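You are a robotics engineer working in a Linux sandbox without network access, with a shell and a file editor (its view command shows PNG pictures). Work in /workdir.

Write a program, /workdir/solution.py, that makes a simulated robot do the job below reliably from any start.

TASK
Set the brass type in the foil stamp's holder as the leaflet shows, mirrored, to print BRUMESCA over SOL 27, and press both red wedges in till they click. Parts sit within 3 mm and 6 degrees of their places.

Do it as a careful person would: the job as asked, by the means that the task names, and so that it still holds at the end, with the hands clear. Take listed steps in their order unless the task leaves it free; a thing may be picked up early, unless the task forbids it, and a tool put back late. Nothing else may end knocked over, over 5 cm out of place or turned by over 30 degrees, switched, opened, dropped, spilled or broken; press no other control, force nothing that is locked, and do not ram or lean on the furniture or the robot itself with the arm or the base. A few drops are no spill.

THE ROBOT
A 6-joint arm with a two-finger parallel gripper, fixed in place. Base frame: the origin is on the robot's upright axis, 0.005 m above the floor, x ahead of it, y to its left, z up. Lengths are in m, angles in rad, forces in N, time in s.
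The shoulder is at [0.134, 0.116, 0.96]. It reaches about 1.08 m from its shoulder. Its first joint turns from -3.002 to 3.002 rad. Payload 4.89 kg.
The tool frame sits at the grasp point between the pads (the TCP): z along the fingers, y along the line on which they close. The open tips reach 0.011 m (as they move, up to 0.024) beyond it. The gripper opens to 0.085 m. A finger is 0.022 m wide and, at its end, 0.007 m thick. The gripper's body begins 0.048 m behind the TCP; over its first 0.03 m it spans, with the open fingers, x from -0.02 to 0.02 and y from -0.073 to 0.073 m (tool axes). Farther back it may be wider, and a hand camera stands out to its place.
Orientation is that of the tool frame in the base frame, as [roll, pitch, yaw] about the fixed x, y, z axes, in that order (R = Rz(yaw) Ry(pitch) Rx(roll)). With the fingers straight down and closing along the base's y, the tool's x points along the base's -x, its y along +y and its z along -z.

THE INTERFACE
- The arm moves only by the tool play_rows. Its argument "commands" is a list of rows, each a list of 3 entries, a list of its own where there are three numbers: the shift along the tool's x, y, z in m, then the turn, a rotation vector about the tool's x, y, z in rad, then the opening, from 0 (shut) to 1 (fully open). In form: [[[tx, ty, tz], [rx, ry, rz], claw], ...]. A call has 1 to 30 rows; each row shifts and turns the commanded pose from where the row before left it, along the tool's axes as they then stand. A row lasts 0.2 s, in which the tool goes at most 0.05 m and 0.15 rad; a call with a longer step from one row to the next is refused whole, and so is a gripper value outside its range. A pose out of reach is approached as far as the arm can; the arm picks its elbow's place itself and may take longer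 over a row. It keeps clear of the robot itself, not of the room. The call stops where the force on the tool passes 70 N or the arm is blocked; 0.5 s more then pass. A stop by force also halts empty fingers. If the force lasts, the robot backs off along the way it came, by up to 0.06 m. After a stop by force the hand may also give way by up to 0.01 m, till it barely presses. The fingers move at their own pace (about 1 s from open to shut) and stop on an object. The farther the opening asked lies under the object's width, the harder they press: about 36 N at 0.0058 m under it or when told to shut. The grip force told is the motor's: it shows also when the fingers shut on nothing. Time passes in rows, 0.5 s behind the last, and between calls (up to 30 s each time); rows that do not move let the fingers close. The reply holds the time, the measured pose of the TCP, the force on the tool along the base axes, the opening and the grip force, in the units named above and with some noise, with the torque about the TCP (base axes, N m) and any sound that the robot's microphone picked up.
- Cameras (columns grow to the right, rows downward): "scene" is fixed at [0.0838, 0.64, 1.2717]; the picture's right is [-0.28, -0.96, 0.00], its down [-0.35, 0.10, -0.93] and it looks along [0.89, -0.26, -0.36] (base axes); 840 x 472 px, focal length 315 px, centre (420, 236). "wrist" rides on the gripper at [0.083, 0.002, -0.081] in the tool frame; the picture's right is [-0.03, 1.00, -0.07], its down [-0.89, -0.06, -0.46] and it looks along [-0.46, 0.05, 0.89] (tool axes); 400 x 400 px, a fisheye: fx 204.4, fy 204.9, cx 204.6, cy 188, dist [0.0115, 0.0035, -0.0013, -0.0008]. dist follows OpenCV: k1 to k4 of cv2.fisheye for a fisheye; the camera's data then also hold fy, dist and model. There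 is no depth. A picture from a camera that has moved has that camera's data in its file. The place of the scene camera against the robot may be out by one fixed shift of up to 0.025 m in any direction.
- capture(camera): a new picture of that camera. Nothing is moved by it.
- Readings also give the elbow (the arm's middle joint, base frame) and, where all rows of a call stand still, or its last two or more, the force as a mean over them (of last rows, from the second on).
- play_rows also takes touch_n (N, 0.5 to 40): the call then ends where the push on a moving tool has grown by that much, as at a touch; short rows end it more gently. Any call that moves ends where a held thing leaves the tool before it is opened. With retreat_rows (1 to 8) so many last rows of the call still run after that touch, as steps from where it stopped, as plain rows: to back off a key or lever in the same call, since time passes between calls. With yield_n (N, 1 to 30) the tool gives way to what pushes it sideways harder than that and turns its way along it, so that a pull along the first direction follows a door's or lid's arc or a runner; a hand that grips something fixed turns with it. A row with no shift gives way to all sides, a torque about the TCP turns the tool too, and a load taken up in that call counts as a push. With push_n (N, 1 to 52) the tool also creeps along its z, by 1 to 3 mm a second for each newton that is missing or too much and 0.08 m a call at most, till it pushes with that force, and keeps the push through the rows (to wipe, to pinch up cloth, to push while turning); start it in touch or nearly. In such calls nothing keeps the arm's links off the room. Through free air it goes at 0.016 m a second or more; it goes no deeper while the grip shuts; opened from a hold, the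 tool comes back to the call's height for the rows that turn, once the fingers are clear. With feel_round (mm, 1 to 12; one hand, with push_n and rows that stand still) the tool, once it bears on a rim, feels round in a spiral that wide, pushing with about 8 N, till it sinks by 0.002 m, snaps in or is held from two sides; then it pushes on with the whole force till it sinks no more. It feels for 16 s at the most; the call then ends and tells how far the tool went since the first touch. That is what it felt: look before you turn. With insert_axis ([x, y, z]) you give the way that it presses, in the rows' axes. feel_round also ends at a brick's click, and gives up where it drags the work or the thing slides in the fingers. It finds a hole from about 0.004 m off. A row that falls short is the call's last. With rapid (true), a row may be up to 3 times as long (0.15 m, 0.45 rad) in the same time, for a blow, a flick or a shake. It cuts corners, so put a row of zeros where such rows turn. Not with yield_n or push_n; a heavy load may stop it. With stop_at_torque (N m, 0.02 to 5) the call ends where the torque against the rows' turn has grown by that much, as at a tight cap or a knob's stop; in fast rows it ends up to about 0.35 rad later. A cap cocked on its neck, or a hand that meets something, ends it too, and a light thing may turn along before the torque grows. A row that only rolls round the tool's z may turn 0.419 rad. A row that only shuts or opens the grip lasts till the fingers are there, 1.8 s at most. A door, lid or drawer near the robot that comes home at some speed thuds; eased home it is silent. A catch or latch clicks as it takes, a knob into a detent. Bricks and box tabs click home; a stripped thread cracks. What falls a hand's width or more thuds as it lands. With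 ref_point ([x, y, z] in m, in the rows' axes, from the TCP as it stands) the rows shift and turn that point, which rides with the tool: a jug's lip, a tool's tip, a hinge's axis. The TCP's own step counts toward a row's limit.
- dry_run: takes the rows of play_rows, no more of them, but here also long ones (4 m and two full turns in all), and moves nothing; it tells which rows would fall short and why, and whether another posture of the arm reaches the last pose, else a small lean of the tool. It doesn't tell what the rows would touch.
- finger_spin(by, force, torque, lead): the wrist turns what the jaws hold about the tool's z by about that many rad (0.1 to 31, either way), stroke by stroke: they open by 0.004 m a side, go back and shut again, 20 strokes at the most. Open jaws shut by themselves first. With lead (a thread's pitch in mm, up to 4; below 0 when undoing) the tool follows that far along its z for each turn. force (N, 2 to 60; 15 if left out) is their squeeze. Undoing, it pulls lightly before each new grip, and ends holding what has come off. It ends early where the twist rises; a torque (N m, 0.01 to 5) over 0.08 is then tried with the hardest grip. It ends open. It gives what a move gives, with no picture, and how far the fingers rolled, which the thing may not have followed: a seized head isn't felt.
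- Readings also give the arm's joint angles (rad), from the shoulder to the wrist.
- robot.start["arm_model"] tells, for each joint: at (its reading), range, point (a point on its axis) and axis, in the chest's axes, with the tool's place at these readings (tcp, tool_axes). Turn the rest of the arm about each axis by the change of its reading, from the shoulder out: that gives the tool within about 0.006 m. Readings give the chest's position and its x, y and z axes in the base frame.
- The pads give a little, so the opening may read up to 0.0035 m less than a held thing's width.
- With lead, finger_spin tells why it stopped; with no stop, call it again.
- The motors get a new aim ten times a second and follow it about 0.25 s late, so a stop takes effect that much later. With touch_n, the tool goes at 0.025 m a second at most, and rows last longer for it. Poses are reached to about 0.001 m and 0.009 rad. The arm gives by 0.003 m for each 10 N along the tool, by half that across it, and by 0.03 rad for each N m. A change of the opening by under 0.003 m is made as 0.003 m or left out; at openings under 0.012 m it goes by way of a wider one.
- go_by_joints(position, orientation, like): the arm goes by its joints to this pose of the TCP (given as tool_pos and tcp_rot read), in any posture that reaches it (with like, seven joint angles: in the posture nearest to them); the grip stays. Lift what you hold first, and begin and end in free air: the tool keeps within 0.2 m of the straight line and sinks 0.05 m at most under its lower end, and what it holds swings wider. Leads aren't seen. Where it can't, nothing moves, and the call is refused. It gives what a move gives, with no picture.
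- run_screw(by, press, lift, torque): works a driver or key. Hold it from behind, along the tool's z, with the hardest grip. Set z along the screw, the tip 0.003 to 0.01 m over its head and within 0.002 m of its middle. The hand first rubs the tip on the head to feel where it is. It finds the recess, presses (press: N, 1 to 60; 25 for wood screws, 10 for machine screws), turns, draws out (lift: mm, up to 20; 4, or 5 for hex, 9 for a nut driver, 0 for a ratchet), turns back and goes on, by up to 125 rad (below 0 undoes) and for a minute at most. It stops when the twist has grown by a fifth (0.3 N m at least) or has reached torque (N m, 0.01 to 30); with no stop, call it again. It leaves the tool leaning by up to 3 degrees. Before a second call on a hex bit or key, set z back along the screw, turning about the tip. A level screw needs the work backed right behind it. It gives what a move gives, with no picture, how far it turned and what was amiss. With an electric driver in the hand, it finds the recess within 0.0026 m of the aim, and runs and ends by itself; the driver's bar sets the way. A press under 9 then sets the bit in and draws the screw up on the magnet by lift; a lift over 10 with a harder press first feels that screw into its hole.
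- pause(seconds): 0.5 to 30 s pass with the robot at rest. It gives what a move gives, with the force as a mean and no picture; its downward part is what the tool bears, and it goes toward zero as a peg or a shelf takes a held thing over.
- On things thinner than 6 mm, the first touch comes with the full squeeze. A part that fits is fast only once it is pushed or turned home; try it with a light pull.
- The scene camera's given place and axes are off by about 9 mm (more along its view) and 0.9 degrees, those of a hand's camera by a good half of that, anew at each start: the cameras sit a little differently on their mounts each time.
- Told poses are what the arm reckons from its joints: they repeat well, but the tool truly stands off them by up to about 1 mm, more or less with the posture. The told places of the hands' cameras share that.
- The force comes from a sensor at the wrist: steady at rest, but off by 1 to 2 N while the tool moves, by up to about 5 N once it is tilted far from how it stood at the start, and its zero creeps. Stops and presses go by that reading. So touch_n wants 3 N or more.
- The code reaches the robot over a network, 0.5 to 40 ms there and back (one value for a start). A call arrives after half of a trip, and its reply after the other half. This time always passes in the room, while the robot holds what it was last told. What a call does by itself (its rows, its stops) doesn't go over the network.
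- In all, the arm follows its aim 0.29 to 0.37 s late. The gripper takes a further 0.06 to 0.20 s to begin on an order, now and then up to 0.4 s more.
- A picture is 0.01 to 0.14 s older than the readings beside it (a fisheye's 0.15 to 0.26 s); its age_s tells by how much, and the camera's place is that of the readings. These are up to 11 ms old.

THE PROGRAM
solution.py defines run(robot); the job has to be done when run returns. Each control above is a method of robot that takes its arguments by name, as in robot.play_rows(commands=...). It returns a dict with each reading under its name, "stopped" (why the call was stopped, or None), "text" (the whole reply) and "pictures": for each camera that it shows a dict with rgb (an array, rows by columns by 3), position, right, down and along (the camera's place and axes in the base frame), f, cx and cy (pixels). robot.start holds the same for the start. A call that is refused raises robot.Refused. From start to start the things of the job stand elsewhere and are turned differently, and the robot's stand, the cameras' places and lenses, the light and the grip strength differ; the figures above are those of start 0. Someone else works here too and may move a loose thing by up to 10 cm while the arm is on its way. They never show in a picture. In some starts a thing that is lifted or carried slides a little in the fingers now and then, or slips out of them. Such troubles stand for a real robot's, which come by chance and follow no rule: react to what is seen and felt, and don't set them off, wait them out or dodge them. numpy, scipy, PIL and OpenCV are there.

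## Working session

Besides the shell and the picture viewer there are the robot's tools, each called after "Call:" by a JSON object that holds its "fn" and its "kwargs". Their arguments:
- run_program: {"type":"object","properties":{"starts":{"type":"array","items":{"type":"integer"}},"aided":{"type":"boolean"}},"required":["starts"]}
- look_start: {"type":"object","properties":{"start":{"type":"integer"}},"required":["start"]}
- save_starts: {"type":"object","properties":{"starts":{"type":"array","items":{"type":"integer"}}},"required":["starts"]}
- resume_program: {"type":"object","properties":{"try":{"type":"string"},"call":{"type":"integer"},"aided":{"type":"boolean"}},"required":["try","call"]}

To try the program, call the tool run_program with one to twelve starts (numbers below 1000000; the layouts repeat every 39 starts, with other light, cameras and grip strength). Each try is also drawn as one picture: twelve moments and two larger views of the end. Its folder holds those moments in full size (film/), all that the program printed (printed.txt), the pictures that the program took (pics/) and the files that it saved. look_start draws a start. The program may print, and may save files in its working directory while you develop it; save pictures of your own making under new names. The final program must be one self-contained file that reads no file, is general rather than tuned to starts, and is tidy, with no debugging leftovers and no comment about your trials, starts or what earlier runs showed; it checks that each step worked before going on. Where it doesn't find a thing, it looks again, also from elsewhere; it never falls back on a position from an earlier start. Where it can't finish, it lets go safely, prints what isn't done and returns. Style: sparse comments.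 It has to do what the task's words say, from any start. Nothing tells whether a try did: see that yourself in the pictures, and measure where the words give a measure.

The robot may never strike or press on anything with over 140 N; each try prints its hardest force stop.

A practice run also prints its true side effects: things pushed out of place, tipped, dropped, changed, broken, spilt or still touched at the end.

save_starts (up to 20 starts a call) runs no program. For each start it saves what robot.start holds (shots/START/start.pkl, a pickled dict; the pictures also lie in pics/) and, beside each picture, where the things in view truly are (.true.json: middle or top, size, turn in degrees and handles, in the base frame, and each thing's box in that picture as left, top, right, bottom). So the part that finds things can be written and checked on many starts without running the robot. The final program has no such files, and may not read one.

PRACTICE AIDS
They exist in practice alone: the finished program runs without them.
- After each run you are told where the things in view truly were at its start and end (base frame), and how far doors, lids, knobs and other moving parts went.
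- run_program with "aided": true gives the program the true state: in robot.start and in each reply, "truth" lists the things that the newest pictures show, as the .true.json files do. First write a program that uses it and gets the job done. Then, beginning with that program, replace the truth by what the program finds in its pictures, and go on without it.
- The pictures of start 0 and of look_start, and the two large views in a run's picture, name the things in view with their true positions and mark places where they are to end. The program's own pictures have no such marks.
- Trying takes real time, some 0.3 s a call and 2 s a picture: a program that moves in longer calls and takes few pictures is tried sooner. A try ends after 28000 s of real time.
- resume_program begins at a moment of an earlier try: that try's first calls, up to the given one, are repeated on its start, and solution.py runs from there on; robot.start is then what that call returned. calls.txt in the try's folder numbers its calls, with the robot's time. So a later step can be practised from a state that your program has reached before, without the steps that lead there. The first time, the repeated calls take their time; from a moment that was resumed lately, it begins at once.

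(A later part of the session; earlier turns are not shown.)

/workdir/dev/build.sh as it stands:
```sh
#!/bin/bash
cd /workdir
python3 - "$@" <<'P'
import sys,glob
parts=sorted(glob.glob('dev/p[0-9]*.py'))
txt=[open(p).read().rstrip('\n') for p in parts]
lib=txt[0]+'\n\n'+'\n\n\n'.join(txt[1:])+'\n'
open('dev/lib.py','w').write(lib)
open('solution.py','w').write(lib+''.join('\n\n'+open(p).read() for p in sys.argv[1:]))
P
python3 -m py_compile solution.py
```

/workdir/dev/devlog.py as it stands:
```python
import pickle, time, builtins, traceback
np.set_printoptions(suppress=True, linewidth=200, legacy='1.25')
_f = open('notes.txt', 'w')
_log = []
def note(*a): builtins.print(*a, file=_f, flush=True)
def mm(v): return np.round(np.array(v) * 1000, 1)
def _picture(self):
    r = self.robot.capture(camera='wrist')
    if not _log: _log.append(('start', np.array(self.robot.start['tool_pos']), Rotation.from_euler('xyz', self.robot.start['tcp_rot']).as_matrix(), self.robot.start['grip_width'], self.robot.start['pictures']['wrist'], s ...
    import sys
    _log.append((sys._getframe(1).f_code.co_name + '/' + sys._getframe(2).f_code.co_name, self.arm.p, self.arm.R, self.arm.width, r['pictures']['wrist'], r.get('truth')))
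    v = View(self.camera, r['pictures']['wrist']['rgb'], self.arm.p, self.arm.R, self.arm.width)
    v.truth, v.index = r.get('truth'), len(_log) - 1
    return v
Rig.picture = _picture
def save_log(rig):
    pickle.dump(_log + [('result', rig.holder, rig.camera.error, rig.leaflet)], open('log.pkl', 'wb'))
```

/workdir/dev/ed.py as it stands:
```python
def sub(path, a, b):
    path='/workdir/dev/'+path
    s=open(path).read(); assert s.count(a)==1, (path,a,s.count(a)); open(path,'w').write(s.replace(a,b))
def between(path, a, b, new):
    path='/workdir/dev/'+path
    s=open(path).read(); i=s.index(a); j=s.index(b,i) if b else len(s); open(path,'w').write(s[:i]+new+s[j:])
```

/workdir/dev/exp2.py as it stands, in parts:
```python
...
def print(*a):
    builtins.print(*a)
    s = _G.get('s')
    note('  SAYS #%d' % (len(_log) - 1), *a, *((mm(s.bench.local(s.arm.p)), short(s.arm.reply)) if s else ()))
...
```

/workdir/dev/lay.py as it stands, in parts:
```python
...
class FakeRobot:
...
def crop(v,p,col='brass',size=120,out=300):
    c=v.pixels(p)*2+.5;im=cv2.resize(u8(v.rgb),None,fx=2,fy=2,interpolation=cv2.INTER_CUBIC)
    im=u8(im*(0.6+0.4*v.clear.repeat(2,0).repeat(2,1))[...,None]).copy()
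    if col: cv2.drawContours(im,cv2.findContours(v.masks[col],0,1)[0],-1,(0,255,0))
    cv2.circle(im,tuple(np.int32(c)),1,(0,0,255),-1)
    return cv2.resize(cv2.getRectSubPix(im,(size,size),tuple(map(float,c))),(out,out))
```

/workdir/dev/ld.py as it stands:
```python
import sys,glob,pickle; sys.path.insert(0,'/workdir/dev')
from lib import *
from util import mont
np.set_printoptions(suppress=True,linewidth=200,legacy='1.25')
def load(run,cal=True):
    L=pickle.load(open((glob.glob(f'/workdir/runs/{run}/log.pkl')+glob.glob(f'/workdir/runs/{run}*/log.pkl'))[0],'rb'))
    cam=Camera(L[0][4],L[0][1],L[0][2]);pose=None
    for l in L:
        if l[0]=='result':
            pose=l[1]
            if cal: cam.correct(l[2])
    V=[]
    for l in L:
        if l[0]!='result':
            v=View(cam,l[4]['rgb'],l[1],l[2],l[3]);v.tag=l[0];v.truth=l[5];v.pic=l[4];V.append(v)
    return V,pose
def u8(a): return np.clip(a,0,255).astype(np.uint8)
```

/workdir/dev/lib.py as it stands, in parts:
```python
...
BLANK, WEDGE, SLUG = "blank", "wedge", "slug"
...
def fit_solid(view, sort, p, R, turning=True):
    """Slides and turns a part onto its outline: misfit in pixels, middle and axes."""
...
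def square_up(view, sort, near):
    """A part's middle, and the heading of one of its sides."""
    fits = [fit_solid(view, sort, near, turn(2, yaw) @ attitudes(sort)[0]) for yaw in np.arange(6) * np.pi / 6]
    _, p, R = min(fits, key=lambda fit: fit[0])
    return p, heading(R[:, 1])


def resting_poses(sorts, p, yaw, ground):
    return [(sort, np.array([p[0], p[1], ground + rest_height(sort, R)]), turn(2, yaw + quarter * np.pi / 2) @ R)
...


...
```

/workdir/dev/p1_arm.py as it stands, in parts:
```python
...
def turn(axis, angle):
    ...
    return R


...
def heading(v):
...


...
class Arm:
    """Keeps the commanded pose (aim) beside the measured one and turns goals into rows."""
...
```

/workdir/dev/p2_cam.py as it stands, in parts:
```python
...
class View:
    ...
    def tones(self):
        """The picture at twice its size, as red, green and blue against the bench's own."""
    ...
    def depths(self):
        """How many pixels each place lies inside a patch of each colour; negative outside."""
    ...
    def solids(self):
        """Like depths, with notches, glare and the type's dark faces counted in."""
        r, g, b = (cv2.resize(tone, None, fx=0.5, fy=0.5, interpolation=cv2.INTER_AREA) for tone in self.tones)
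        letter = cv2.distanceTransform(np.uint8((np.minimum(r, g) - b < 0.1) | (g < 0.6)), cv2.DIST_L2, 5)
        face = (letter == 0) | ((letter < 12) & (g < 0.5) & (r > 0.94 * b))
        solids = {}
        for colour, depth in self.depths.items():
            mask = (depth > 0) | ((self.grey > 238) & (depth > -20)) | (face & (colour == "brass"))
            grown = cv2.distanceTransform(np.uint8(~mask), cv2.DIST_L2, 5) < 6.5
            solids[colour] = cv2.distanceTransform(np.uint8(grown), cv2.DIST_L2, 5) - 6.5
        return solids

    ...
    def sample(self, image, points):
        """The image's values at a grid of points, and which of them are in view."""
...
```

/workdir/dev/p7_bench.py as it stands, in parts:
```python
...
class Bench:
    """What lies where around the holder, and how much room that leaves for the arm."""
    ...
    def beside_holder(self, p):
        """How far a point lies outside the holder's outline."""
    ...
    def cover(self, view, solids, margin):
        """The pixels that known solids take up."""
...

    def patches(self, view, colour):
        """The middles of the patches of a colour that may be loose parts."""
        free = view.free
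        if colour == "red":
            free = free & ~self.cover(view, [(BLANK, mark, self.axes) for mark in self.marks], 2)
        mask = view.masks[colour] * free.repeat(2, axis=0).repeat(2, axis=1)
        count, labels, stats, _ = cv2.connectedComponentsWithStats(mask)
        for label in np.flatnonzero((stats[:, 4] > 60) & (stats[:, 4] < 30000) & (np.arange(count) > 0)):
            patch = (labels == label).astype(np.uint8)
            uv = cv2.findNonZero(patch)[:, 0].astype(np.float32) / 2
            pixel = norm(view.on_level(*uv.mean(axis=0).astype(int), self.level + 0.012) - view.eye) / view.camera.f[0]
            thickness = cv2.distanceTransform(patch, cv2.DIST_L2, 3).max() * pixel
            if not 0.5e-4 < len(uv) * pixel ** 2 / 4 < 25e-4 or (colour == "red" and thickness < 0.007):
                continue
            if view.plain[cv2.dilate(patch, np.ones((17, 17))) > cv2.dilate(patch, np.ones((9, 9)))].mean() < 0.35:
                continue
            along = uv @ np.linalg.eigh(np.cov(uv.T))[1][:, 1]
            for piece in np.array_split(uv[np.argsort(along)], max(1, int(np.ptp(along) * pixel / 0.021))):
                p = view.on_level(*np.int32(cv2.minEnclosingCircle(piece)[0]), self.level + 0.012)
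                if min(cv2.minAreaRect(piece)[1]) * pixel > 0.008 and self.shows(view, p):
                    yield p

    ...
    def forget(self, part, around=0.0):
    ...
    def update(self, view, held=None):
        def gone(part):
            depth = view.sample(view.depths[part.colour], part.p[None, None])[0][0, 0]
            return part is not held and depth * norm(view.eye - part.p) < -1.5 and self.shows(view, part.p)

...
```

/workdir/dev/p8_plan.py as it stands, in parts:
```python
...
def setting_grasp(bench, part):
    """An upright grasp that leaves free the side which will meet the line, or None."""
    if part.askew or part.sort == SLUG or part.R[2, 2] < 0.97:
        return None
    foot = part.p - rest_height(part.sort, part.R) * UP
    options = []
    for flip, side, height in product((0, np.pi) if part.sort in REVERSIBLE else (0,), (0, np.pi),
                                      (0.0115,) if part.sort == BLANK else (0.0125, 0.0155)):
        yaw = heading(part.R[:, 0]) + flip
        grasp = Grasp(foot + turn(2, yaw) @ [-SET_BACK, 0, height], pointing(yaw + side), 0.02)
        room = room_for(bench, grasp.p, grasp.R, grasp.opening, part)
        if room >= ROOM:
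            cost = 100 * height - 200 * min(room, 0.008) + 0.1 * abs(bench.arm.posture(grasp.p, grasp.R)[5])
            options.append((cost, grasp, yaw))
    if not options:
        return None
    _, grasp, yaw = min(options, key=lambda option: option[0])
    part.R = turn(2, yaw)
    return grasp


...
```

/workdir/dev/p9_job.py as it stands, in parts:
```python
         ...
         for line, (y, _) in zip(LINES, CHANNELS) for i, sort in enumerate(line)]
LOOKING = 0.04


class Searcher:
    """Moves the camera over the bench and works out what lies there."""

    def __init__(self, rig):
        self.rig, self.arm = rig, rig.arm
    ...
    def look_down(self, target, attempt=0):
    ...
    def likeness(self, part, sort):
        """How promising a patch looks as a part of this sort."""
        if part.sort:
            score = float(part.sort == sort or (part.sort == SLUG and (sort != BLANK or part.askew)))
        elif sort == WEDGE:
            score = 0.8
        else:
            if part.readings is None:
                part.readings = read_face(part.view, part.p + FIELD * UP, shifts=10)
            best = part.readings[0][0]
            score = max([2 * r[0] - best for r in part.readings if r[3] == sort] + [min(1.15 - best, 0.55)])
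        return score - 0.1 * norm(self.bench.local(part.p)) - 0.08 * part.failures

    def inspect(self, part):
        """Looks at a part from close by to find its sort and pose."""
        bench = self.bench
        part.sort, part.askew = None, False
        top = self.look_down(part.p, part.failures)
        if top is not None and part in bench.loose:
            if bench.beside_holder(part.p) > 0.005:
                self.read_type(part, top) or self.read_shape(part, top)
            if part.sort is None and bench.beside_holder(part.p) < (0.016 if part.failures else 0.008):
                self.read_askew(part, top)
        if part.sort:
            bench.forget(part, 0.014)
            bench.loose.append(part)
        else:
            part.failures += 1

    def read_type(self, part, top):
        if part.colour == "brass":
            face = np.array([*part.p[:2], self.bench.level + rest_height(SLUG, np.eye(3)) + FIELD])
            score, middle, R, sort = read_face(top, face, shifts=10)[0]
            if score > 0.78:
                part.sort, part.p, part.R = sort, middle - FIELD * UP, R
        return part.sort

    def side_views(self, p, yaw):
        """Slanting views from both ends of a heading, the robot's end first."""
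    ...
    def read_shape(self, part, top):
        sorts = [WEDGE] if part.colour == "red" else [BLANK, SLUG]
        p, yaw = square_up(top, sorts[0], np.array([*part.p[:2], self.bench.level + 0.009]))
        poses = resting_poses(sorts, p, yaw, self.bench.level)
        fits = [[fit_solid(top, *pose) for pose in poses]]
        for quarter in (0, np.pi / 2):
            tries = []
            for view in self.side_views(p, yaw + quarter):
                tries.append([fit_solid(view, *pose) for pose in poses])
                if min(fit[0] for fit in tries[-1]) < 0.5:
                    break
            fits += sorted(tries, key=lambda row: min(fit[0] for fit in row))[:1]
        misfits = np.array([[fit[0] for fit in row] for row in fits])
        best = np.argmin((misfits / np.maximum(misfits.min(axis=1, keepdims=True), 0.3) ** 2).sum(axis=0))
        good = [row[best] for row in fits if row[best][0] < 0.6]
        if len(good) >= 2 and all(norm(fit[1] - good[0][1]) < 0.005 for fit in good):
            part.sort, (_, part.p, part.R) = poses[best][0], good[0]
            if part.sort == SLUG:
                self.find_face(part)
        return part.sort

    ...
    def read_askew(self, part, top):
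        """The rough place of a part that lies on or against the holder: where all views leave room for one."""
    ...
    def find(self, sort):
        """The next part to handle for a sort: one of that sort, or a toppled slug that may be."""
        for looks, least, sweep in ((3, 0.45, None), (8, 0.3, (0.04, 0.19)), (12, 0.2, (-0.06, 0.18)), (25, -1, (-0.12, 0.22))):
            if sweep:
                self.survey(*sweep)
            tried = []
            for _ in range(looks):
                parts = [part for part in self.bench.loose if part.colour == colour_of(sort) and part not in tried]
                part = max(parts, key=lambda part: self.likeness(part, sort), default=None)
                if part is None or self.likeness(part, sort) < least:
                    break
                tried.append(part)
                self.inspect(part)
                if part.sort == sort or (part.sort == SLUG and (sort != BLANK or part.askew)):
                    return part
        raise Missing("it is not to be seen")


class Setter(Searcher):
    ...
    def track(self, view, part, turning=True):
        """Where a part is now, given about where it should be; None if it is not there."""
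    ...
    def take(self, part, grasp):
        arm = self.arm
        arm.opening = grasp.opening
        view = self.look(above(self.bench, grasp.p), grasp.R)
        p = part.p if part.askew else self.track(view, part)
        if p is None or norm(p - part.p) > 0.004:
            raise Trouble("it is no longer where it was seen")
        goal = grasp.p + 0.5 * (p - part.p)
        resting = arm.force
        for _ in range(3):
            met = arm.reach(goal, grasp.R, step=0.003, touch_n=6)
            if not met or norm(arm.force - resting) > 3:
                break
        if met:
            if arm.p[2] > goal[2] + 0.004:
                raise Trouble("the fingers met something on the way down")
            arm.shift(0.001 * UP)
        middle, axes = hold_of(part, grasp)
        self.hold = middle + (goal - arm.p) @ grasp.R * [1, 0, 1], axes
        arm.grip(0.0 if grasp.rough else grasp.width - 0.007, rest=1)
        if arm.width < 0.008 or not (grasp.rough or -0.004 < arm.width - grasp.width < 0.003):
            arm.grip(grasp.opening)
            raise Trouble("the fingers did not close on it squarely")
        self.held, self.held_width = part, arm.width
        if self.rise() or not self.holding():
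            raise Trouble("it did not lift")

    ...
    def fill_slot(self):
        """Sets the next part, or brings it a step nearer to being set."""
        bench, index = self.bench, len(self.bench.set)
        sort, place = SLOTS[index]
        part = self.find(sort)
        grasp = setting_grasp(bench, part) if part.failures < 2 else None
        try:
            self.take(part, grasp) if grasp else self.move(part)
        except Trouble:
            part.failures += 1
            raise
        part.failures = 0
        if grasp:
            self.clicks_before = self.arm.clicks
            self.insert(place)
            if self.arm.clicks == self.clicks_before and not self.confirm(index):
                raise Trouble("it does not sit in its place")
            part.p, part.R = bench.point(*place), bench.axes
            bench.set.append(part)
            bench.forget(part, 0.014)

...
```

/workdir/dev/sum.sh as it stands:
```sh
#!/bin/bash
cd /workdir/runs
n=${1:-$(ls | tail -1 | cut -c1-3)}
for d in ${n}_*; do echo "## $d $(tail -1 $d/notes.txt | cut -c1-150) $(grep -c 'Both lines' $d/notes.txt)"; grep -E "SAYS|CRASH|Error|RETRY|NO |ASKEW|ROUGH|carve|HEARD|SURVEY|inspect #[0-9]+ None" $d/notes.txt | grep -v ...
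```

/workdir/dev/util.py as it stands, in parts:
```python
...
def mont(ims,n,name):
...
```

View /workdir/view/a.png

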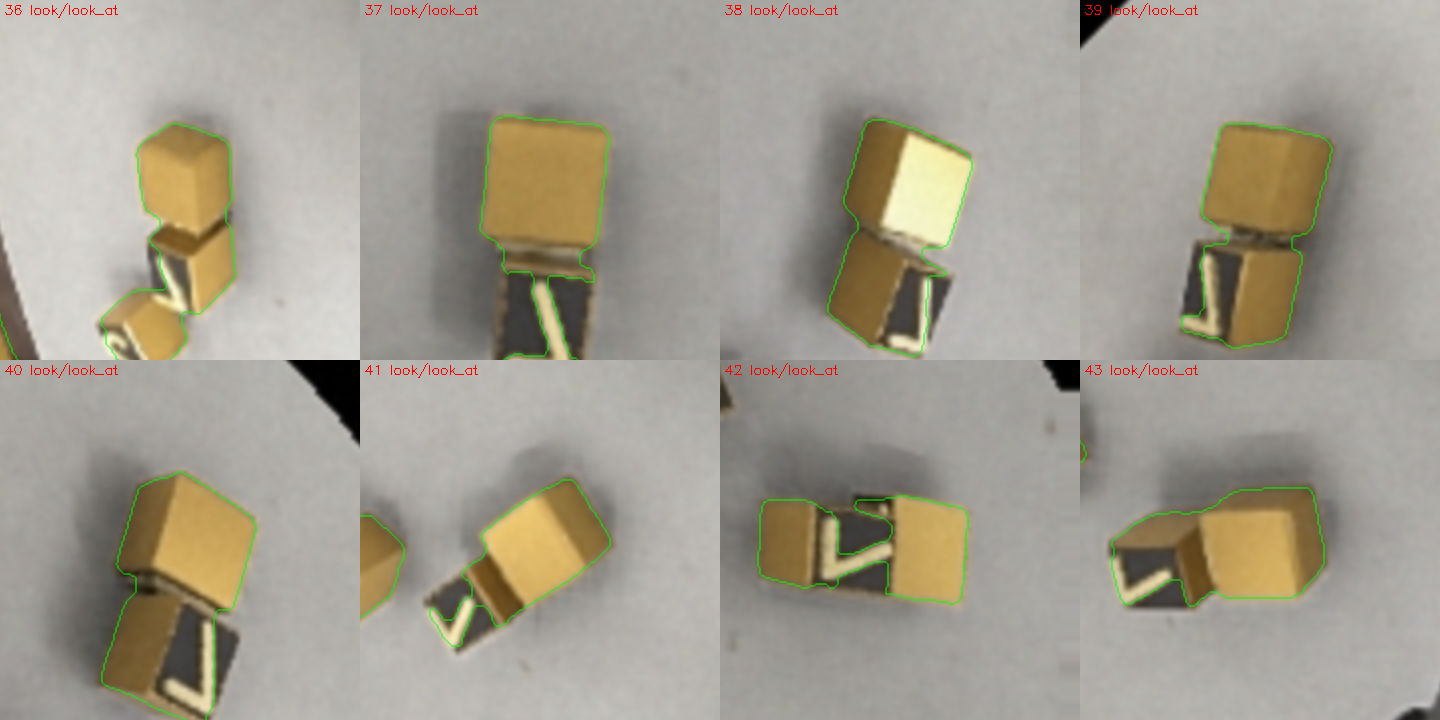

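```bash
cd /workdir && grep -h "carve" runs/*/notes.txt | head -20; ./py - <<'E'
from ed import *
sub('p2_cam.py','''        solids = {}
        for colour, depth in self.depths.items():
            mask = (depth > 0) | ((self.grey > 238) & (depth > -20)) | (face & (colour == "brass"))
''','''        _, labels, stats, _ = cv2.connectedComponentsWithStats(np.uint8(self.grey > 225))
        glare = (self.grey > 238) & (stats[labels, 4] < 1200)
        solids = {}
        for colour, depth in self.depths.items():
            mask = (depth > 0) | (glare & (depth > -20)) | (face & (colour == "brass"))
''')
sub('p7_bench.py','''    def patches(self, view, colour):''','''    def single_out(self, view, part):
        """Keeps the set type and the part's neighbours out of what is judged in a view."""
        others = self.set + [other for other in self.loose if 0.017 < norm(other.p - part.p) < 0.07]
        solids = [(other.sort, other.p, other.R) if other.sort else (SLUG, other.p, turn(2, heading(other.p - part.p)))
                  for other in others]
        view.free = view.clear & ~self.cover(view, solids, 3)
        return view

    def patches(self, view, colour):''')
sub('p7_bench.py','''            depth = view.sample(view.depths[part.colour], part.p[None, None])[0][0, 0]''','''            depth = view.sample(view.solids[part.colour], part.p[None, None])[0][0, 0]''')
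between('p9_job.py','''    def inspect(self, part):''','''    def read_type(''','''    def inspect(self, part):
        """Looks at a part from close by to find its sort and pose."""
        bench, failures = self.bench, part.failures
        part.sort, part.askew, part.failures = None, False, failures + 1
        top = self.look_down(part.p, failures)
        if top is None:
            return
        beside = bench.beside_holder(part.p)
        if beside > 0.005 and not self.read_type(part, top) and part in bench.loose:
            self.read_shape(part, top)
        if part.sort is None and part in bench.loose and (beside < 0.008 + 0.008 * failures or failures > 1):
            self.read_askew(part, top)
        if part.sort:
            part.failures = failures
            bench.forget(part, 0.014)
            bench.loose.append(part)

''')
sub('p9_job.py','''        p, yaw = square_up(top, sorts[0], np.array([*part.p[:2], self.bench.level + 0.009]))
        poses = resting_poses(sorts, p, yaw, self.bench.level)
''','''        p, yaw = square_up(bench.single_out(top, part), sorts[0], np.array([*part.p[:2], bench.level + 0.009]))
        poses = resting_poses(sorts, p, yaw, bench.level)
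''')
sub('p9_job.py','''        sorts = [WEDGE] if part.colour == "red" else [BLANK, SLUG]
''','''        bench, sorts = self.bench, [WEDGE] if part.colour == "red" else [BLANK, SLUG]
''')
sub('p9_job.py','''            for view in self.side_views(p, yaw + quarter):
                tries''','''            for view in self.side_views(p, yaw + quarter):
                bench.single_out(view, part)
                tries''')
sub('p9_job.py','''        p = part.p if part.askew else self.track(view, part)''','''        p = part.p if part.askew else self.track(self.bench.single_out(view, part), part)''')
E
dev/build.sh dev/devlog.py dev/exp2.py
cat > /tmp/a.py <<'E'
from lay import *
V,pose=load('015_start9')
b=Bench(Arm(FakeRobot(9)),pose,pickle.load(open('/workdir/dev/leaf.pkl','rb'))[9])
for v in V[10:17]+V[35:38]: b.update(v)
t=[t for t in V[43].truth if t['name']=='letter e slug'][0]
part=min(b.loose,key=lambda p:norm(p.p-t['centre']))
print([ (np.round((p.p-t['centre'])*1000)) for p in b.loose if norm(p.p-t['centre'])<0.07])
top=V[37];sorts=[BLANK,SLUG]
p,yaw=square_up(b.single_out(top,part),BLANK,np.array([*part.p[:2],b.level+.009]))
poses=resting_poses(sorts,p,yaw,b.level)
for i in range(37,44):
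    b.update(V[i]);b.single_out(V[i],part)
    f=[fit_solid(V[i],*q) for q in poses]
    print(i,np.round([x[0] for x in f],2))
print([(s,R[2].round(0)) for s,_,R in poses])
E
./py /tmp/a.py
```

```text
[array([-20.,   2.,   4.]), array([-53.,  36.,   4.]), array([ 56., -34.,   4.]), array([18., -2.,  4.]), array([-3.,  1.,  4.])]
37 [0.9  0.19 0.84 0.24 0.85 0.68 0.88 0.3  0.91 0.21 0.92 0.84]
38 [0.53 0.35 0.52 0.2  0.23 0.35 0.43 0.85 0.47 0.22 0.23 0.83]
39 [0.53 0.51 0.49 0.18 0.35 0.57 0.67 1.05 0.59 0.14 0.26 1.09]
40 [1.3  0.55 0.78 0.44 0.56 0.52 0.2  1.74 0.98 0.06 0.61 1.1 ]
41 [0.74 0.28 0.45 0.28 0.84 0.4  0.66 0.28 0.91 0.22 0.88 0.89]
42 [0.53 0.16 0.32 0.16 0.5  0.35 0.64 0.28 0.52 0.2  0.5  0.68]
43 [0.77 0.39 0.41 0.3  0.65 0.25 0.63 0.76 0.89 0.26 0.64 0.98]
[('blank', array([0., 0., 1.])), ('blank', array([0., 0., 1.])), ('blank', array([-1.,  0.,  0.])), ('blank', array([-1.,  0.,  0.])), ('blank', array([0., 1., 0.])), ('blank', array([0., 1., 0.])), ('slug', array([0., 0., 1.])), ('slug', array([0., 0., 1.])), ('slug', array([-1.,  0.,  0.])), ('slug', array([-1.,  0.,  0.])), ('slug', array([0., 1., 0.])), ('slug', array([0., 1., 0.]))]
```

```bash
cd /workdir && ./py - <<'E'
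from ed import *
sub('p9_job.py','''                if part.sort == sort or (part.sort == SLUG and (sort != BLANK or part.askew)):
                    return part
        raise''','''                if may_be(part, sort) or (least < 0 and part.sort in (BLANK, SLUG) and not part.moves):
                    return part
        raise''')
sub('p9_job.py','''            score = float(part.sort == sort or (part.sort == SLUG and (sort != BLANK or part.askew)))''','''            score = float(may_be(part, sort))''')
sub('p9_job.py','''LOOKING = 0.04

''','''LOOKING = 0.04


def may_be(part, sort):
    return part.sort == sort or (part.sort == SLUG and (sort != BLANK or part.askew))

''')
sub('p9_job.py','''setting_grasp(bench, part) if part.failures < 2 else None''','''setting_grasp(bench, part) if part.sort == sort and part.failures < 2 else None''')
sub('p8_plan.py','''if part.askew or part.sort == SLUG or part.R[2, 2] < 0.97''','''if part.askew or part.R[2, 2] < 0.97''')
E
dev/build.sh dev/devlog.py dev/exp2.py
```

```text
(no output)
```

Call:
{"fn": "run_program", "kwargs": {"starts": [9,18,16,14,4,19,20,21,22,23], "aided": true}}

```text
start 9: the simulator could not run this start; take another

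start 18: the program ran to its end; ended at 1477 s after 693 calls; force stops 0; side effects: none; picture: runs/017_start18/film.png
truly, at the start (base frame, m): letter b slug middle [0.434, 0.604, 0.752], turned 28.0 degrees; letter r slug middle [0.122, 0.589, 0.752], turned 92.0 degrees; letter u slug middle [0.239, 0.569, 0.752], turned -46.0 degrees; letter m slug middle [0.594, 0.68, 0.752], turned 58.0 degrees; letter e slug middle [0.756, 0.794, 0.752], turned -114.0 degrees; letter s slug middle [0.51, 0.601, 0.752], turned 105.0 degrees; letter c slug middle [0.56, 0.6, 0.752], turned 43.0 degrees; letter a slug middle [0.03, 0.77, 0.752], turned 128.0 degrees; letter s slug middle [0.01, 0.646, 0.752], turned 162.0 degrees; letter o slug middle [0.34, 0.747, 0.752], turned -3.0 degrees; letter l slug middle [0.401, 0.547, 0.752], turned 41.0 degrees; blank slug middle [0.707, 0.725, 0.749], turned 36.0 degrees; figure two slug middle [0.309, 0.522, 0.752], turned -161.0 degrees; figure seven slug middle [0.228, 0.75, 0.752], turned -138.0 degrees; locking wedge middle [0.531, 0.819, 0.748], turned -132.0 degrees; locking wedge middle [0.24, 0.493, 0.748], turned -79.0 degrees
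truly, at the end (base frame, m): letter b slug middle [0.449, 0.706, 0.764], turned 2.0 degrees; letter r slug middle [0.433, 0.706, 0.764], turned 2.0 degrees; letter u slug middle [0.417, 0.706, 0.764], turned 2.0 degrees; letter m slug middle [0.401, 0.704, 0.764], turned 2.0 degrees; letter e slug middle [0.385, 0.704, 0.764], turned 2.0 degrees; letter s slug middle [0.436, 0.652, 0.764], turned 2.0 degrees; letter c slug middle [0.353, 0.703, 0.764], turned 2.0 degrees; letter a slug middle [0.336, 0.702, 0.764], turned 2.0 degrees; letter s slug middle [0.369, 0.704, 0.764], turned -178.0 degrees; letter o slug middle [0.42, 0.651, 0.764], turned 2.0 degrees; letter l slug middle [0.404, 0.651, 0.764], turned 2.0 degrees; blank slug middle [0.388, 0.65, 0.761], turned -178.0 degrees; figure two slug middle [0.371, 0.649, 0.764], turned 2.0 degrees; figure seven slug middle [0.355, 0.648, 0.764], turned 2.0 degrees; locking wedge middle [0.32, 0.701, 0.763], turned -178.0 degrees; locking wedge middle [0.338, 0.648, 0.763], turned 2.0 degrees
U: it did not lift
S: the arm was stopped on its way
wedge: it did not lift
7: the arm was stopped on its way
Both lines are set and locked.

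start 16: the program ran to its end; ended at 1133 s after 625 calls; force stops 0; side effects: none; picture: runs/017_start16/film.png
truly, at the start (base frame, m): letter b slug middle [0.781, 0.672, 0.756], turned -121.0 degrees; letter r slug middle [0.582, 0.424, 0.756], turned -49.0 degrees; letter u slug middle [0.442, 0.455, 0.756], turned 102.0 degrees; letter m slug middle [0.633, 0.377, 0.756], turned -60.0 degrees; letter e slug middle [0.497, 0.603, 0.756], turned 168.0 degrees; letter s slug middle [0.421, 0.413, 0.756], turned 109.0 degrees; letter c slug middle [0.52, 0.447, 0.756], turned 109.0 degrees; letter a slug middle [0.312, 0.501, 0.756], turned 53.0 degrees; letter s slug middle [0.74, 0.455, 0.756], turned -2.0 degrees; letter o slug middle [0.25, 0.56, 0.756], turned -117.0 degrees; letter l slug middle [0.546, 0.389, 0.756], turned -2.0 degrees; blank slug middle [0.558, 0.595, 0.753], turned 116.0 degrees; figure two slug middle [0.274, 0.406, 0.756], turned 43.0 degrees; figure seven slug middle [0.685, 0.584, 0.756], turned 98.0 degrees; locking wedge middle [0.197, 0.474, 0.752], turned 163.0 degrees; locking wedge middle [0.208, 0.615, 0.752], turned 76.0 degrees
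truly, at the end (base frame, m): letter b slug middle [0.493, 0.57, 0.768], turned -7.0 degrees; letter r slug middle [0.58, 0.484, 0.756], turned 117.0 degrees; letter u slug middle [0.442, 0.455, 0.756], turned 102.0 degrees; letter m slug middle [0.633, 0.377, 0.756], turned -60.0 degrees; letter e slug middle [0.497, 0.603, 0.756], turned 168.0 degrees; letter s slug middle [0.376, 0.386, 0.756], turned 110.0 degrees; letter c slug middle [0.52, 0.447, 0.756], turned 109.0 degrees; letter a slug middle [0.312, 0.501, 0.756], turned 53.0 degrees; letter s slug middle [0.74, 0.455, 0.756], turned -2.0 degrees; letter o slug middle [0.25, 0.56, 0.756], turned -117.0 degrees; letter l slug middle [0.546, 0.389, 0.756], turned -2.0 degrees; blank slug middle [0.604, 0.558, 0.753], turned 117.0 degrees; figure two slug middle [0.274, 0.406, 0.756], turned 43.0 degrees; locking wedge middle [0.197, 0.474, 0.752], turned 163.0 degrees; locking wedge middle [0.208, 0.615, 0.752], turned 76.0 degrees; type leaflet middle [0.456, 0.739, 0.877], turned -7.0 degrees
R: the arm was stopped on its way
R: it is not to be seen
R: it is not to be seen
R: it is not to be seen
R: it is not to be seen
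Not done: it is not to be seen.
Still to set: R, U, M, E, S, C, A, wedge, S, O, L, blank, 2, 7, wedge
Wedges still to press: 2

start 14: the simulator could not run this start; take another

start 4: the program ran to its end; ended at 801 s after 378 calls; force stops 0; side effects: none; picture: runs/017_start4/film.png
truly, at the start (base frame, m): letter b slug middle [0.709, -0.147, 0.761], turned 140.0 degrees; letter r slug middle [0.906, -0.003, 0.761], turned 94.0 degrees; letter u slug middle [0.651, 0.315, 0.761], turned 168.0 degrees; letter m slug middle [0.451, 0.333, 0.761], turned -13.0 degrees; letter e slug middle [0.544, 0.062, 0.761], turned -43.0 degrees; letter s slug middle [0.769, 0.009, 0.761], turned 136.0 degrees; letter c slug middle [0.674, 0.279, 0.761], turned 60.0 degrees; letter a slug middle [0.756, -0.102, 0.761], turned 2.0 degrees; letter s slug middle [0.325, 0.316, 0.761], turned -75.0 degrees; letter o slug middle [0.536, 0.362, 0.761], turned -149.0 degrees; letter l slug middle [0.438, 0.445, 0.761], turned -100.0 degrees; blank slug middle [0.31, 0.367, 0.758], turned -164.0 degrees; figure two slug middle [0.405, 0.3, 0.761], turned 12.0 degrees; figure seven slug middle [0.685, -0.1, 0.761], turned 89.0 degrees; locking wedge middle [0.775, 0.094, 0.757], turned 76.0 degrees; locking wedge middle [0.453, 0.482, 0.757], turned 58.0 degrees
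truly, at the end (base frame, m): letter b slug middle [0.719, 0.146, 0.773], turned -49.0 degrees; letter r slug middle [0.709, 0.158, 0.773], turned -49.0 degrees; letter u slug middle [0.698, 0.17, 0.773], turned -49.0 degrees; letter m slug middle [0.687, 0.182, 0.773], turned -49.0 degrees; letter e slug middle [0.677, 0.194, 0.773], turned -48.0 degrees; letter s slug middle [0.668, 0.123, 0.773], turned -49.0 degrees; letter c slug middle [0.655, 0.219, 0.773], turned -49.0 degrees; letter a slug middle [0.644, 0.232, 0.773], turned -49.0 degrees; letter s slug middle [0.666, 0.206, 0.773], turned -48.0 degrees; letter o slug middle [0.658, 0.135, 0.773], turned -49.0 degrees; letter l slug middle [0.647, 0.146, 0.773], turned -49.0 degrees; blank slug middle [0.637, 0.159, 0.77], turned -49.0 degrees; figure two slug middle [0.626, 0.171, 0.773], turned -49.0 degrees; figure seven slug middle [0.615, 0.183, 0.773], turned -49.0 degrees; locking wedge middle [0.633, 0.244, 0.771], turned -49.0 degrees; locking wedge middle [0.604, 0.196, 0.771], turned -49.0 degrees
Both lines are set and locked.

start 19: the program ran to its end; ended at 826 s after 397 calls; force stops 0; side effects: none; picture: runs/017_start19/film.png
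truly, at the start (base frame, m): letter b slug middle [0.792, 0.155, 0.747], turned 163.0 degrees; letter r slug middle [0.821, 0.241, 0.747], turned -14.0 degrees; letter u slug middle [0.737, 0.359, 0.747], turned 129.0 degrees; letter m slug middle [0.377, 0.483, 0.747], turned -161.0 degrees; letter e slug middle [0.624, 0.222, 0.747], turned -116.0 degrees; letter s slug middle [0.506, 0.55, 0.747], turned 70.0 degrees; letter c slug middle [0.227, 0.502, 0.747], turned -167.0 degrees; letter a slug middle [0.683, 0.238, 0.747], turned 27.0 degrees; letter s slug middle [0.312, 0.377, 0.747], turned -29.0 degrees; letter o slug middle [0.501, 0.248, 0.747], turned 176.0 degrees; letter l slug middle [0.444, 0.366, 0.747], turned -150.0 degrees; blank slug middle [0.548, 0.272, 0.744], turned 96.0 degrees; figure two slug middle [0.653, 0.269, 0.747], turned 97.0 degrees; figure seven slug middle [0.209, 0.466, 0.747], turned 72.0 degrees; locking wedge middle [0.311, 0.566, 0.743], turned -136.0 degrees; locking wedge middle [0.694, 0.396, 0.743], turned -5.0 degrees
truly, at the end (base frame, m): letter b slug middle [0.658, 0.374, 0.759], turned -35.0 degrees; letter r slug middle [0.645, 0.384, 0.759], turned -35.0 degrees; letter u slug middle [0.632, 0.393, 0.759], turned -35.0 degrees; letter m slug middle [0.619, 0.402, 0.759], turned -35.0 degrees; letter e slug middle [0.605, 0.411, 0.759], turned -35.0 degrees; letter s slug middle [0.592, 0.42, 0.759], turned 145.0 degrees; letter c slug middle [0.579, 0.43, 0.759], turned -35.0 degrees; letter a slug middle [0.566, 0.44, 0.759], turned -35.0 degrees; letter s slug middle [0.614, 0.339, 0.759], turned 145.0 degrees; letter o slug middle [0.601, 0.348, 0.759], turned -35.0 degrees; letter l slug middle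 [0.588, 0.357, 0.759], turned -35.0 degrees; blank slug middle [0.575, 0.367, 0.756], turned 145.0 degrees; figure two slug middle [0.56, 0.377, 0.759], turned -36.0 degrees; figure seven slug middle [0.548, 0.387, 0.759], turned -36.0 degrees; locking wedge middle [0.534, 0.396, 0.757], turned -36.0 degrees; locking wedge middle [0.552, 0.449, 0.757], turned -35.0 degrees
Both lines are set and locked.

start 20: the program ran to its end; ended at 1098 s after 542 calls; force stops 0; side effects: none; picture: runs/017_start20/film.png
truly, at the start (base frame, m): letter b slug middle [0.745, -0.265, 0.751], turned -69.0 degrees; letter r slug middle [0.737, -0.18, 0.751], turned -57.0 degrees; letter u slug middle [0.643, 0.043, 0.751], turned 112.0 degrees; letter m slug middle [0.899, -0.244, 0.751], turned -15.0 degrees; letter e slug middle [0.731, 0.068, 0.751], turned 97.0 degrees; letter s slug middle [0.819, -0.243, 0.751], turned -63.0 degrees; letter c slug middle [0.641, -0.101, 0.751], turned -58.0 degrees; letter a slug middle [0.713, -0.311, 0.751], turned 128.0 degrees; letter s slug middle [0.748, -0.116, 0.751], turned 99.0 degrees; letter o slug middle [0.722, -0.401, 0.751], turned 36.0 degrees; letter l slug middle [0.884, -0.014, 0.751], turned -47.0 degrees; blank slug middle [0.78, -0.303, 0.748], turned 120.0 degrees; figure two slug middle [0.667, 0.248, 0.751], turned -76.0 degrees; figure seven slug middle [0.753, 0.251, 0.751], turned 116.0 degrees; locking wedge middle [0.811, 0.128, 0.747], turned 112.0 degrees; locking wedge middle [0.686, -0.117, 0.747], turned -173.0 degrees
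truly, at the end (base frame, m): letter b slug middle [0.87, -0.163, 0.763], turned -77.0 degrees; letter r slug middle [0.866, -0.147, 0.763], turned -77.0 degrees; letter u slug middle [0.863, -0.131, 0.763], turned -76.0 degrees; letter m slug middle [0.859, -0.115, 0.763], turned -77.0 degrees; letter e slug middle [0.855, -0.1, 0.763], turned -77.0 degrees; letter s slug middle [0.814, -0.16, 0.763], turned 103.0 degrees; letter c slug middle [0.847, -0.068, 0.763], turned -77.0 degrees; letter a slug middle [0.843, -0.053, 0.763], turned -77.0 degrees; letter s slug middle [0.851, -0.084, 0.763], turned -77.0 degrees; letter o slug middle [0.81, -0.144, 0.763], turned 103.0 degrees; letter l slug middle [0.806, -0.129, 0.763], turned -77.0 degrees; blank slug middle [0.802, -0.113, 0.76], turned -76.0 degrees; figure two slug middle [0.799, -0.097, 0.763], turned -77.0 degrees; figure seven slug middle [0.795, -0.081, 0.763], turned -77.0 degrees; locking wedge middle [0.84, -0.036, 0.761], turned -76.0 degrees; locking wedge middle [0.791, -0.065, 0.761], turned -77.0 degrees
C: it is no longer where it was seen
A: it did not lift
A: the arm was stopped on its way
7: the arm was stopped on its way
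Both lines are set and locked.

start 21: the program ran to its end; ended at 916 s after 414 calls; force stops 0; side effects: none; picture: runs/017_start21/film.png
truly, at the start (base frame, m): letter b slug middle [0.301, 0.776, 0.75], turned -86.0 degrees; letter r slug middle [0.445, 0.589, 0.75], turned -75.0 degrees; letter u slug middle [0.632, 0.786, 0.75], turned -177.0 degrees; letter m slug middle [0.705, 0.619, 0.75], turned 107.0 degrees; letter e slug middle [0.356, 0.782, 0.75], turned 69.0 degrees; letter s slug middle [0.553, 0.537, 0.75], turned -26.0 degrees; letter c slug middle [0.075, 0.558, 0.75], turned -153.0 degrees; letter a slug middle [0.018, 0.573, 0.75], turned -57.0 degrees; letter s slug middle [0.343, 0.583, 0.75], turned 47.0 degrees; letter o slug middle [0.123, 0.71, 0.75], turned -170.0 degrees; letter l slug middle [0.522, 0.753, 0.75], turned 166.0 degrees; blank slug middle [0.234, 0.53, 0.747], turned 158.0 degrees; figure two slug middle [0.288, 0.581, 0.75], turned 45.0 degrees; figure seven slug middle [0.181, 0.672, 0.75], turned -130.0 degrees; locking wedge middle [0.574, 0.656, 0.746], turned 7.0 degrees; locking wedge middle [0.066, 0.716, 0.746], turned -62.0 degrees
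truly, at the end (base frame, m): letter b slug middle [0.449, 0.727, 0.762], turned 2.0 degrees; letter r slug middle [0.433, 0.726, 0.762], turned 2.0 degrees; letter u slug middle [0.417, 0.725, 0.762], turned 2.0 degrees; letter m slug middle [0.401, 0.724, 0.762], turned 2.0 degrees; letter e slug middle [0.384, 0.723, 0.762], turned 2.0 degrees; letter s slug middle [0.435, 0.672, 0.762], turned -178.0 degrees; letter c slug middle [0.352, 0.722, 0.762], turned 2.0 degrees; letter a slug middle [0.336, 0.722, 0.762], turned 2.0 degrees; letter s slug middle [0.368, 0.723, 0.762], turned -178.0 degrees; letter o slug middle [0.419, 0.671, 0.762], turned 2.0 degrees; letter l slug middle [0.403, 0.671, 0.762], turned 2.0 degrees; blank slug middle [0.387, 0.669, 0.759], turned 2.0 degrees; figure two slug middle [0.37, 0.668, 0.762], turned 2.0 degrees; figure seven slug middle [0.354, 0.669, 0.762], turned 2.0 degrees; locking wedge middle [0.319, 0.721, 0.76], turned 2.0 degrees; locking wedge middle [0.338, 0.667, 0.76], turned 2.0 degrees
wedge: it is no longer where it was seen
Both lines are set and locked.

start 22: the simulator could not run this start; take another

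start 23: the simulator could not run this start; take another
```

```bash
cd /workdir; ls runs | grep 017; dev/sum.sh 017 14 190
```

```text
017_start14
017_start16
017_start18
017_start19
017_start20
017_start21
017_start22
017_start23
017_start4
017_start9
## 017_start14   insert #59 seat [[0.1, 0.7, 1.5]]  0
## 017_start16 END 1133.3 289 249 0
  SAYS #25 R: the arm was stopped on its way [41.5 24.9 84. ] 138.3 f[0.2, -0.6, -0.5] w0.0128 stopped in row 6: the held thing left the tool; the commanded pose is 
  SURVEY #47 (0.04, 0.19) 17
  SURVEY #53 (-0.06, 0.18) 17
  SURVEY #63 (-0.12, 0.22) 17
  SURVEY #83 (0.04, 0.19) 17
  SURVEY #89 (-0.06, 0.18) 17
  SURVEY #95 (-0.12, 0.22) 17
  inspect #107 None  [60.3 76.5 12. ] None [] 18
  SAYS #122 R: it is not to be seen [ 334.9 -130.8   66.3] 542.0 f[-0.6, 0.1, -0.9] w0.04 
  SURVEY #136 (0.04, 0.19) 17
  SURVEY #142 (-0.06, 0.18) 17
  SURVEY #148 (-0.12, 0.22) 17
  inspect #156 None  [67.4 75.8 12. ] None [] 18
  inspect #162 None  [161.8 -44.6  12. ] [0. 0. 1.] [('letter r slug', [0.3, -0.2, 0.5], 180)] 18
## 017_start18 END 1476.9 205 218 1
  SAYS #26 U: it did not lift [-154.8  -99.5   85.8] 135.6 f[0.6, 0.4, -0.3] w0.0132 stopped in row 4: the held thing left the tool; the commanded pose is 
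  SAYS #45 S: the arm was stopped on its way [36.  -9.5 84.3] 310.1 f[0.0, 0.3, 0.5] w0.0127 stopped in row 7: the held thing left the tool; the commanded pose is 
  SAYS #63 wedge: it did not lift [157.2 127.8  86.1] 455.6 f[-1.6, 0.7, -1.0] w0.01 stopped in row 4: the held thing left the tool; the commanded pose is 
  SURVEY #150 (0.04, 0.19) 6
  SAYS #167 7: the arm was stopped on its way [-94.5  30.7  84.9] 1222.2 f[-0.4, 1.5, 0.6] w0.0132 stopped in row 10: the held thing left the tool; the commanded pose is
## 017_start19 END 826.4 111 202 1
## 017_start20 END 1097.5 163 227 1
  SAYS #42 C: it is no longer where it was seen [ -53.5 -184.1   85.5] 257.1 f[0.2, 0.1, 0.2] w0.0312 
  inspect #50 None  [ -47.7 -182.3   12. ] [0. 0. 1.] [] 13
  SAYS #56 A: it did not lift [ 177.1 -157.8   85.3] 331.1 f[-0.7, -0.8, 0.1] w0.0136 stopped in row 4: the held thing left the tool; the commanded pose is 
  SAYS #95 A: the arm was stopped on its way [ 22.5 -74.2  84.6] 617.9 f[-0.4, -0.9, 0.1] w0.0136 stopped in row 5: the held thing left the tool; the commanded pose is 
  inspect #104 None  [ -21.1 -141.5   12. ] None [('locking wedge', [0.0, -0.5, 4.6], 84)] 10
  SAYS #141 7: the arm was stopped on its way [-240.8   12.8   84.4] 965.2 f[-0.7, 0.2, -0.2] w0.0132 stopped in row 9: the held thing left the tool; the commanded pose is 
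## 017_start21 END 916.1 119 194 1
  SAYS #55 wedge: it is no longer where it was seen [174.7 -48.   84.5] 372.5 f[-0.1, -1.1, 1.3] w0.0312 
  SURVEY #88 (0.04, 0.19) 6
## 017_start22   take [ 0.75  0.64  0.77 -0.    0.   -0.09]  skew 0.0 w 20.0 20.1 room 13.4 grip 19.0 0
## 017_start23   take [ 0.43  0.59  0.77 -0.    0.   -1.33]  skew 0.0 w 20.0 20.1 room 13.4 grip 25.1 0
## 017_start4 END 801.5 104 181 1
## 017_start9   take [ 0.64  0.52  0.77 -0.    0.    1.36]  skew 0.0 w 20.0 19.9 room 10.8 grip 35.5 0
```

```bash
cd /workdir && nproc; free -g; cat /sys/fs/cgroup/memory.max /sys/fs/cgroup/memory.events 2>/dev/null; df -h /workdir | tail -1; ls -la --time-style=full-iso runs/017_start9 runs/017_start4 | cut -c24-; tail -3 runs/017_start9/calls.txt runs/017_start22/calls.txt runs/017_start23/calls.txt runs/017_start14/calls.txt| cut -c1-200; sed -n 8,40p runs/017_start16/notes.txt | cut -c1-170
```

```text
2
               total        used        free      shared  buff/cache   available
Mem:               3           0           3           0           0           3
Swap:              0           0           0
/dev/vda        252G  3.9G   78G   5% /


nt     4096 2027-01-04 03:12:42.558069568 +0000 .
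nt     4096 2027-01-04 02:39:36.205996968 +0000 ..
nt     7944 1970-01-01 00:00:00.000000000 +0000 calls.txt
nt     4096 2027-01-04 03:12:42.402069562 +0000 film
nt  1688225 1970-01-01 00:00:00.000000000 +0000 film.png
nt 50231008 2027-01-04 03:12:25.830068956 +0000 log.pkl
nt     4615 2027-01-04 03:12:25.762068954 +0000 notes.txt
nt    12288 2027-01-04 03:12:22.770068845 +0000 pics
nt       31 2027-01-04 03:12:24.458068906 +0000 printed.txt
nt    78924 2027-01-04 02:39:16.483089560 +0000 solution.py



nt  4096 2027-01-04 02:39:25.857996590 +0000 .
nt  4096 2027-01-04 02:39:36.205996968 +0000 ..
nt  4096 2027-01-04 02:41:03.814000170 +0000 .link
nt   797 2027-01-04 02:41:01.026000068 +0000 notes.txt
nt  4096 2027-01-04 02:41:03.807872293 +0000 pics
nt     0 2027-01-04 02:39:25.461996576 +0000 printed.txt
nt 78924 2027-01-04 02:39:25.056503559 +0000 solution.py
  take [ 0.61  0.66  0.78 -0.    0.    0.42]  skew 0.0 w 20.0 20.0 room 13.4 grip 27.9
  insert #22 seat [[-1.9, 0.1, -0.0]] 
== 1 R 119.0
  inspect #24 R  [ 173.  -105.5   12. ] [0. 0. 1.] [('letter r slug', [0.4, 0.0, 0.5], 0)] 17
  take [ 0.49  0.56  0.78 -0.    0.   -1.36]  skew 0.0 w 20.0 20.0 room 13.4 grip 27.5
  insert #25 seat [] 
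  SAYS #25 R: the arm was stopped on its way [41.5 24.9 84. ] 138.3 f[0.2, -0.6, -0.5] w0.0128 stopped in row 6: the held thing left the tool; the commanded pose is 
== 1 R 143.5
  inspect #30 blank  [126.3  61.    9. ] [0. 0. 1.] [('blank slug', [0.0, 0.1, 0.5], 0)] 17
  inspect #35 slug  [126.4 -30.2   8. ] [-1.  0.  0.] [('letter r slug', [-0.8, -0.3, 0.5], 90)] 17
  take [ 0.79  0.59  0.77 -0.04 -0.48 -1.48]  skew -0.39 w 20.0 20.0 room 3.4 grip 25.1
== 1 R 192.5
  inspect #40 blank  [161.8 -44.4   9. ] [0. 0. 1.] [('letter r slug', [0.3, 0.0, -2.5], 180)] 17
  inspect #41 P  [-293.3  -84.3   12. ] [0. 0. 1.] [] 17
  SURVEY #47 (0.04, 0.19) 17
  SURVEY #53 (-0.06, 0.18) 17
  inspect #54 C  [108.4 -91.   12. ] [0. 0. 1.] [('letter c slug', [0.3, -0.2, 0.5], 0)] 17
  inspect #55 S  [325.6 -54.5  12. ] [0. 0. 1.] [('letter s slug', [0.4, -0.6, 0.5], 0)] 17
  inspect #56 L  [ 141.5 -144.9   12. ] [0. 0. 1.] [('letter l slug', [0.0, 0.0, 0.5], 0)] 17
  inspect #57 S  [  14.2 -137.9   12. ] [0. 0. 1.] [('letter s slug', [-0.3, -0.3, 0.5], 0)] 17
  SURVEY #63 (-0.12, 0.22) 17
  inspect #64 E  [65.2 60.9 12. ] [0. 0. 1.] [('letter e slug', [0.4, 0.0, 0.5], 0)] 17
  inspect #65 U  [ 29.5 -92.8  12. ] [0. 0. 1.] [('letter u slug', [-0.2, 0.4, 0.5], 0)] 17
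  inspect #66 A  [-104.6  -64.8   12. ] [0. 0. 1.] [('letter a slug', [0.6, -0.3, 0.5], 0)] 17
  inspect #67 2  [-130.1 -164.1   12. ] [0. 0. 1.] [('figure two slug', [0.3, -0.3, 0.5], 0)] 17
  inspect #68 O  [-173.8  -14.1   12. ] [0. 0. 1.] [('letter o slug', [0.6, 0.1, 0.5], 0)] 17
  inspect #69 7  [254.6  65.8  12. ] [0. 0. 1.] [('figure seven slug', [0.8, -0.9, 0.5], 0)] 17
  inspect #70 4  [267.7  -8.1  12. ] [0. 0. 1.] [] 17
  inspect #71 M  [ 229.2 -145.6   12. ] [0. 0. 1.] [('letter m slug', [-0.2, -0.1, 0.5], 0)] 17
  inspect #72 S  [  14.2 -138.1   12. ] [0. 0. 1.] [('letter s slug', [-0.3, -0.5, 0.5], 0)] 17
  inspect #75 blank  [126.2  61.    9. ] [0. 0. 1.] [('blank slug', [-0.1, 0.1, 0.5], 0)] 17
    track #76 [0.9 0.5 0. ]
  take [ 0.7   0.66  0.78 -0.    0.   -0.23]  skew 0.0 w 16.0 16.0 room 8.7 grip 23.6tail: option used in invalid context -- 3
```

```bash
cd /workdir && dmesg 2>/dev/null | grep -i -E "oom|killed" | tail -5; cat > /tmp/a.py <<'E'
from lay import *
V,pose=load('017_start16')
ims=[]
for i in range(31,41):
    t=[t for t in V[i].truth if t['name']=='letter r slug'][0]
    im=crop(V[i],np.array(t['centre']),size=160,out=300);cv2.putText(im,f'{i}',(4,14),0,0.45,(255,0,0));ims.append(im)
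    if i in(31,40):print(t)
mont(ims,5,'a')
print(V[31].tones.dtype)
E
./py /tmp/a.py
```

```text
{'name': 'letter r slug', 'centre': [0.547, 0.505, 0.752], 'size': [0.016, 0.02, 0.024], 'yaw': 160.0, 'tilt': 90, 'foot_top_z': [0.744, 0.76]}
{'name': 'letter r slug', 'centre': [0.579, 0.486, 0.756], 'size': [0.016, 0.02, 0.024], 'yaw': 95.0, 'tilt': 180, 'foot_top_z': [0.744, 0.768]}
float32
```

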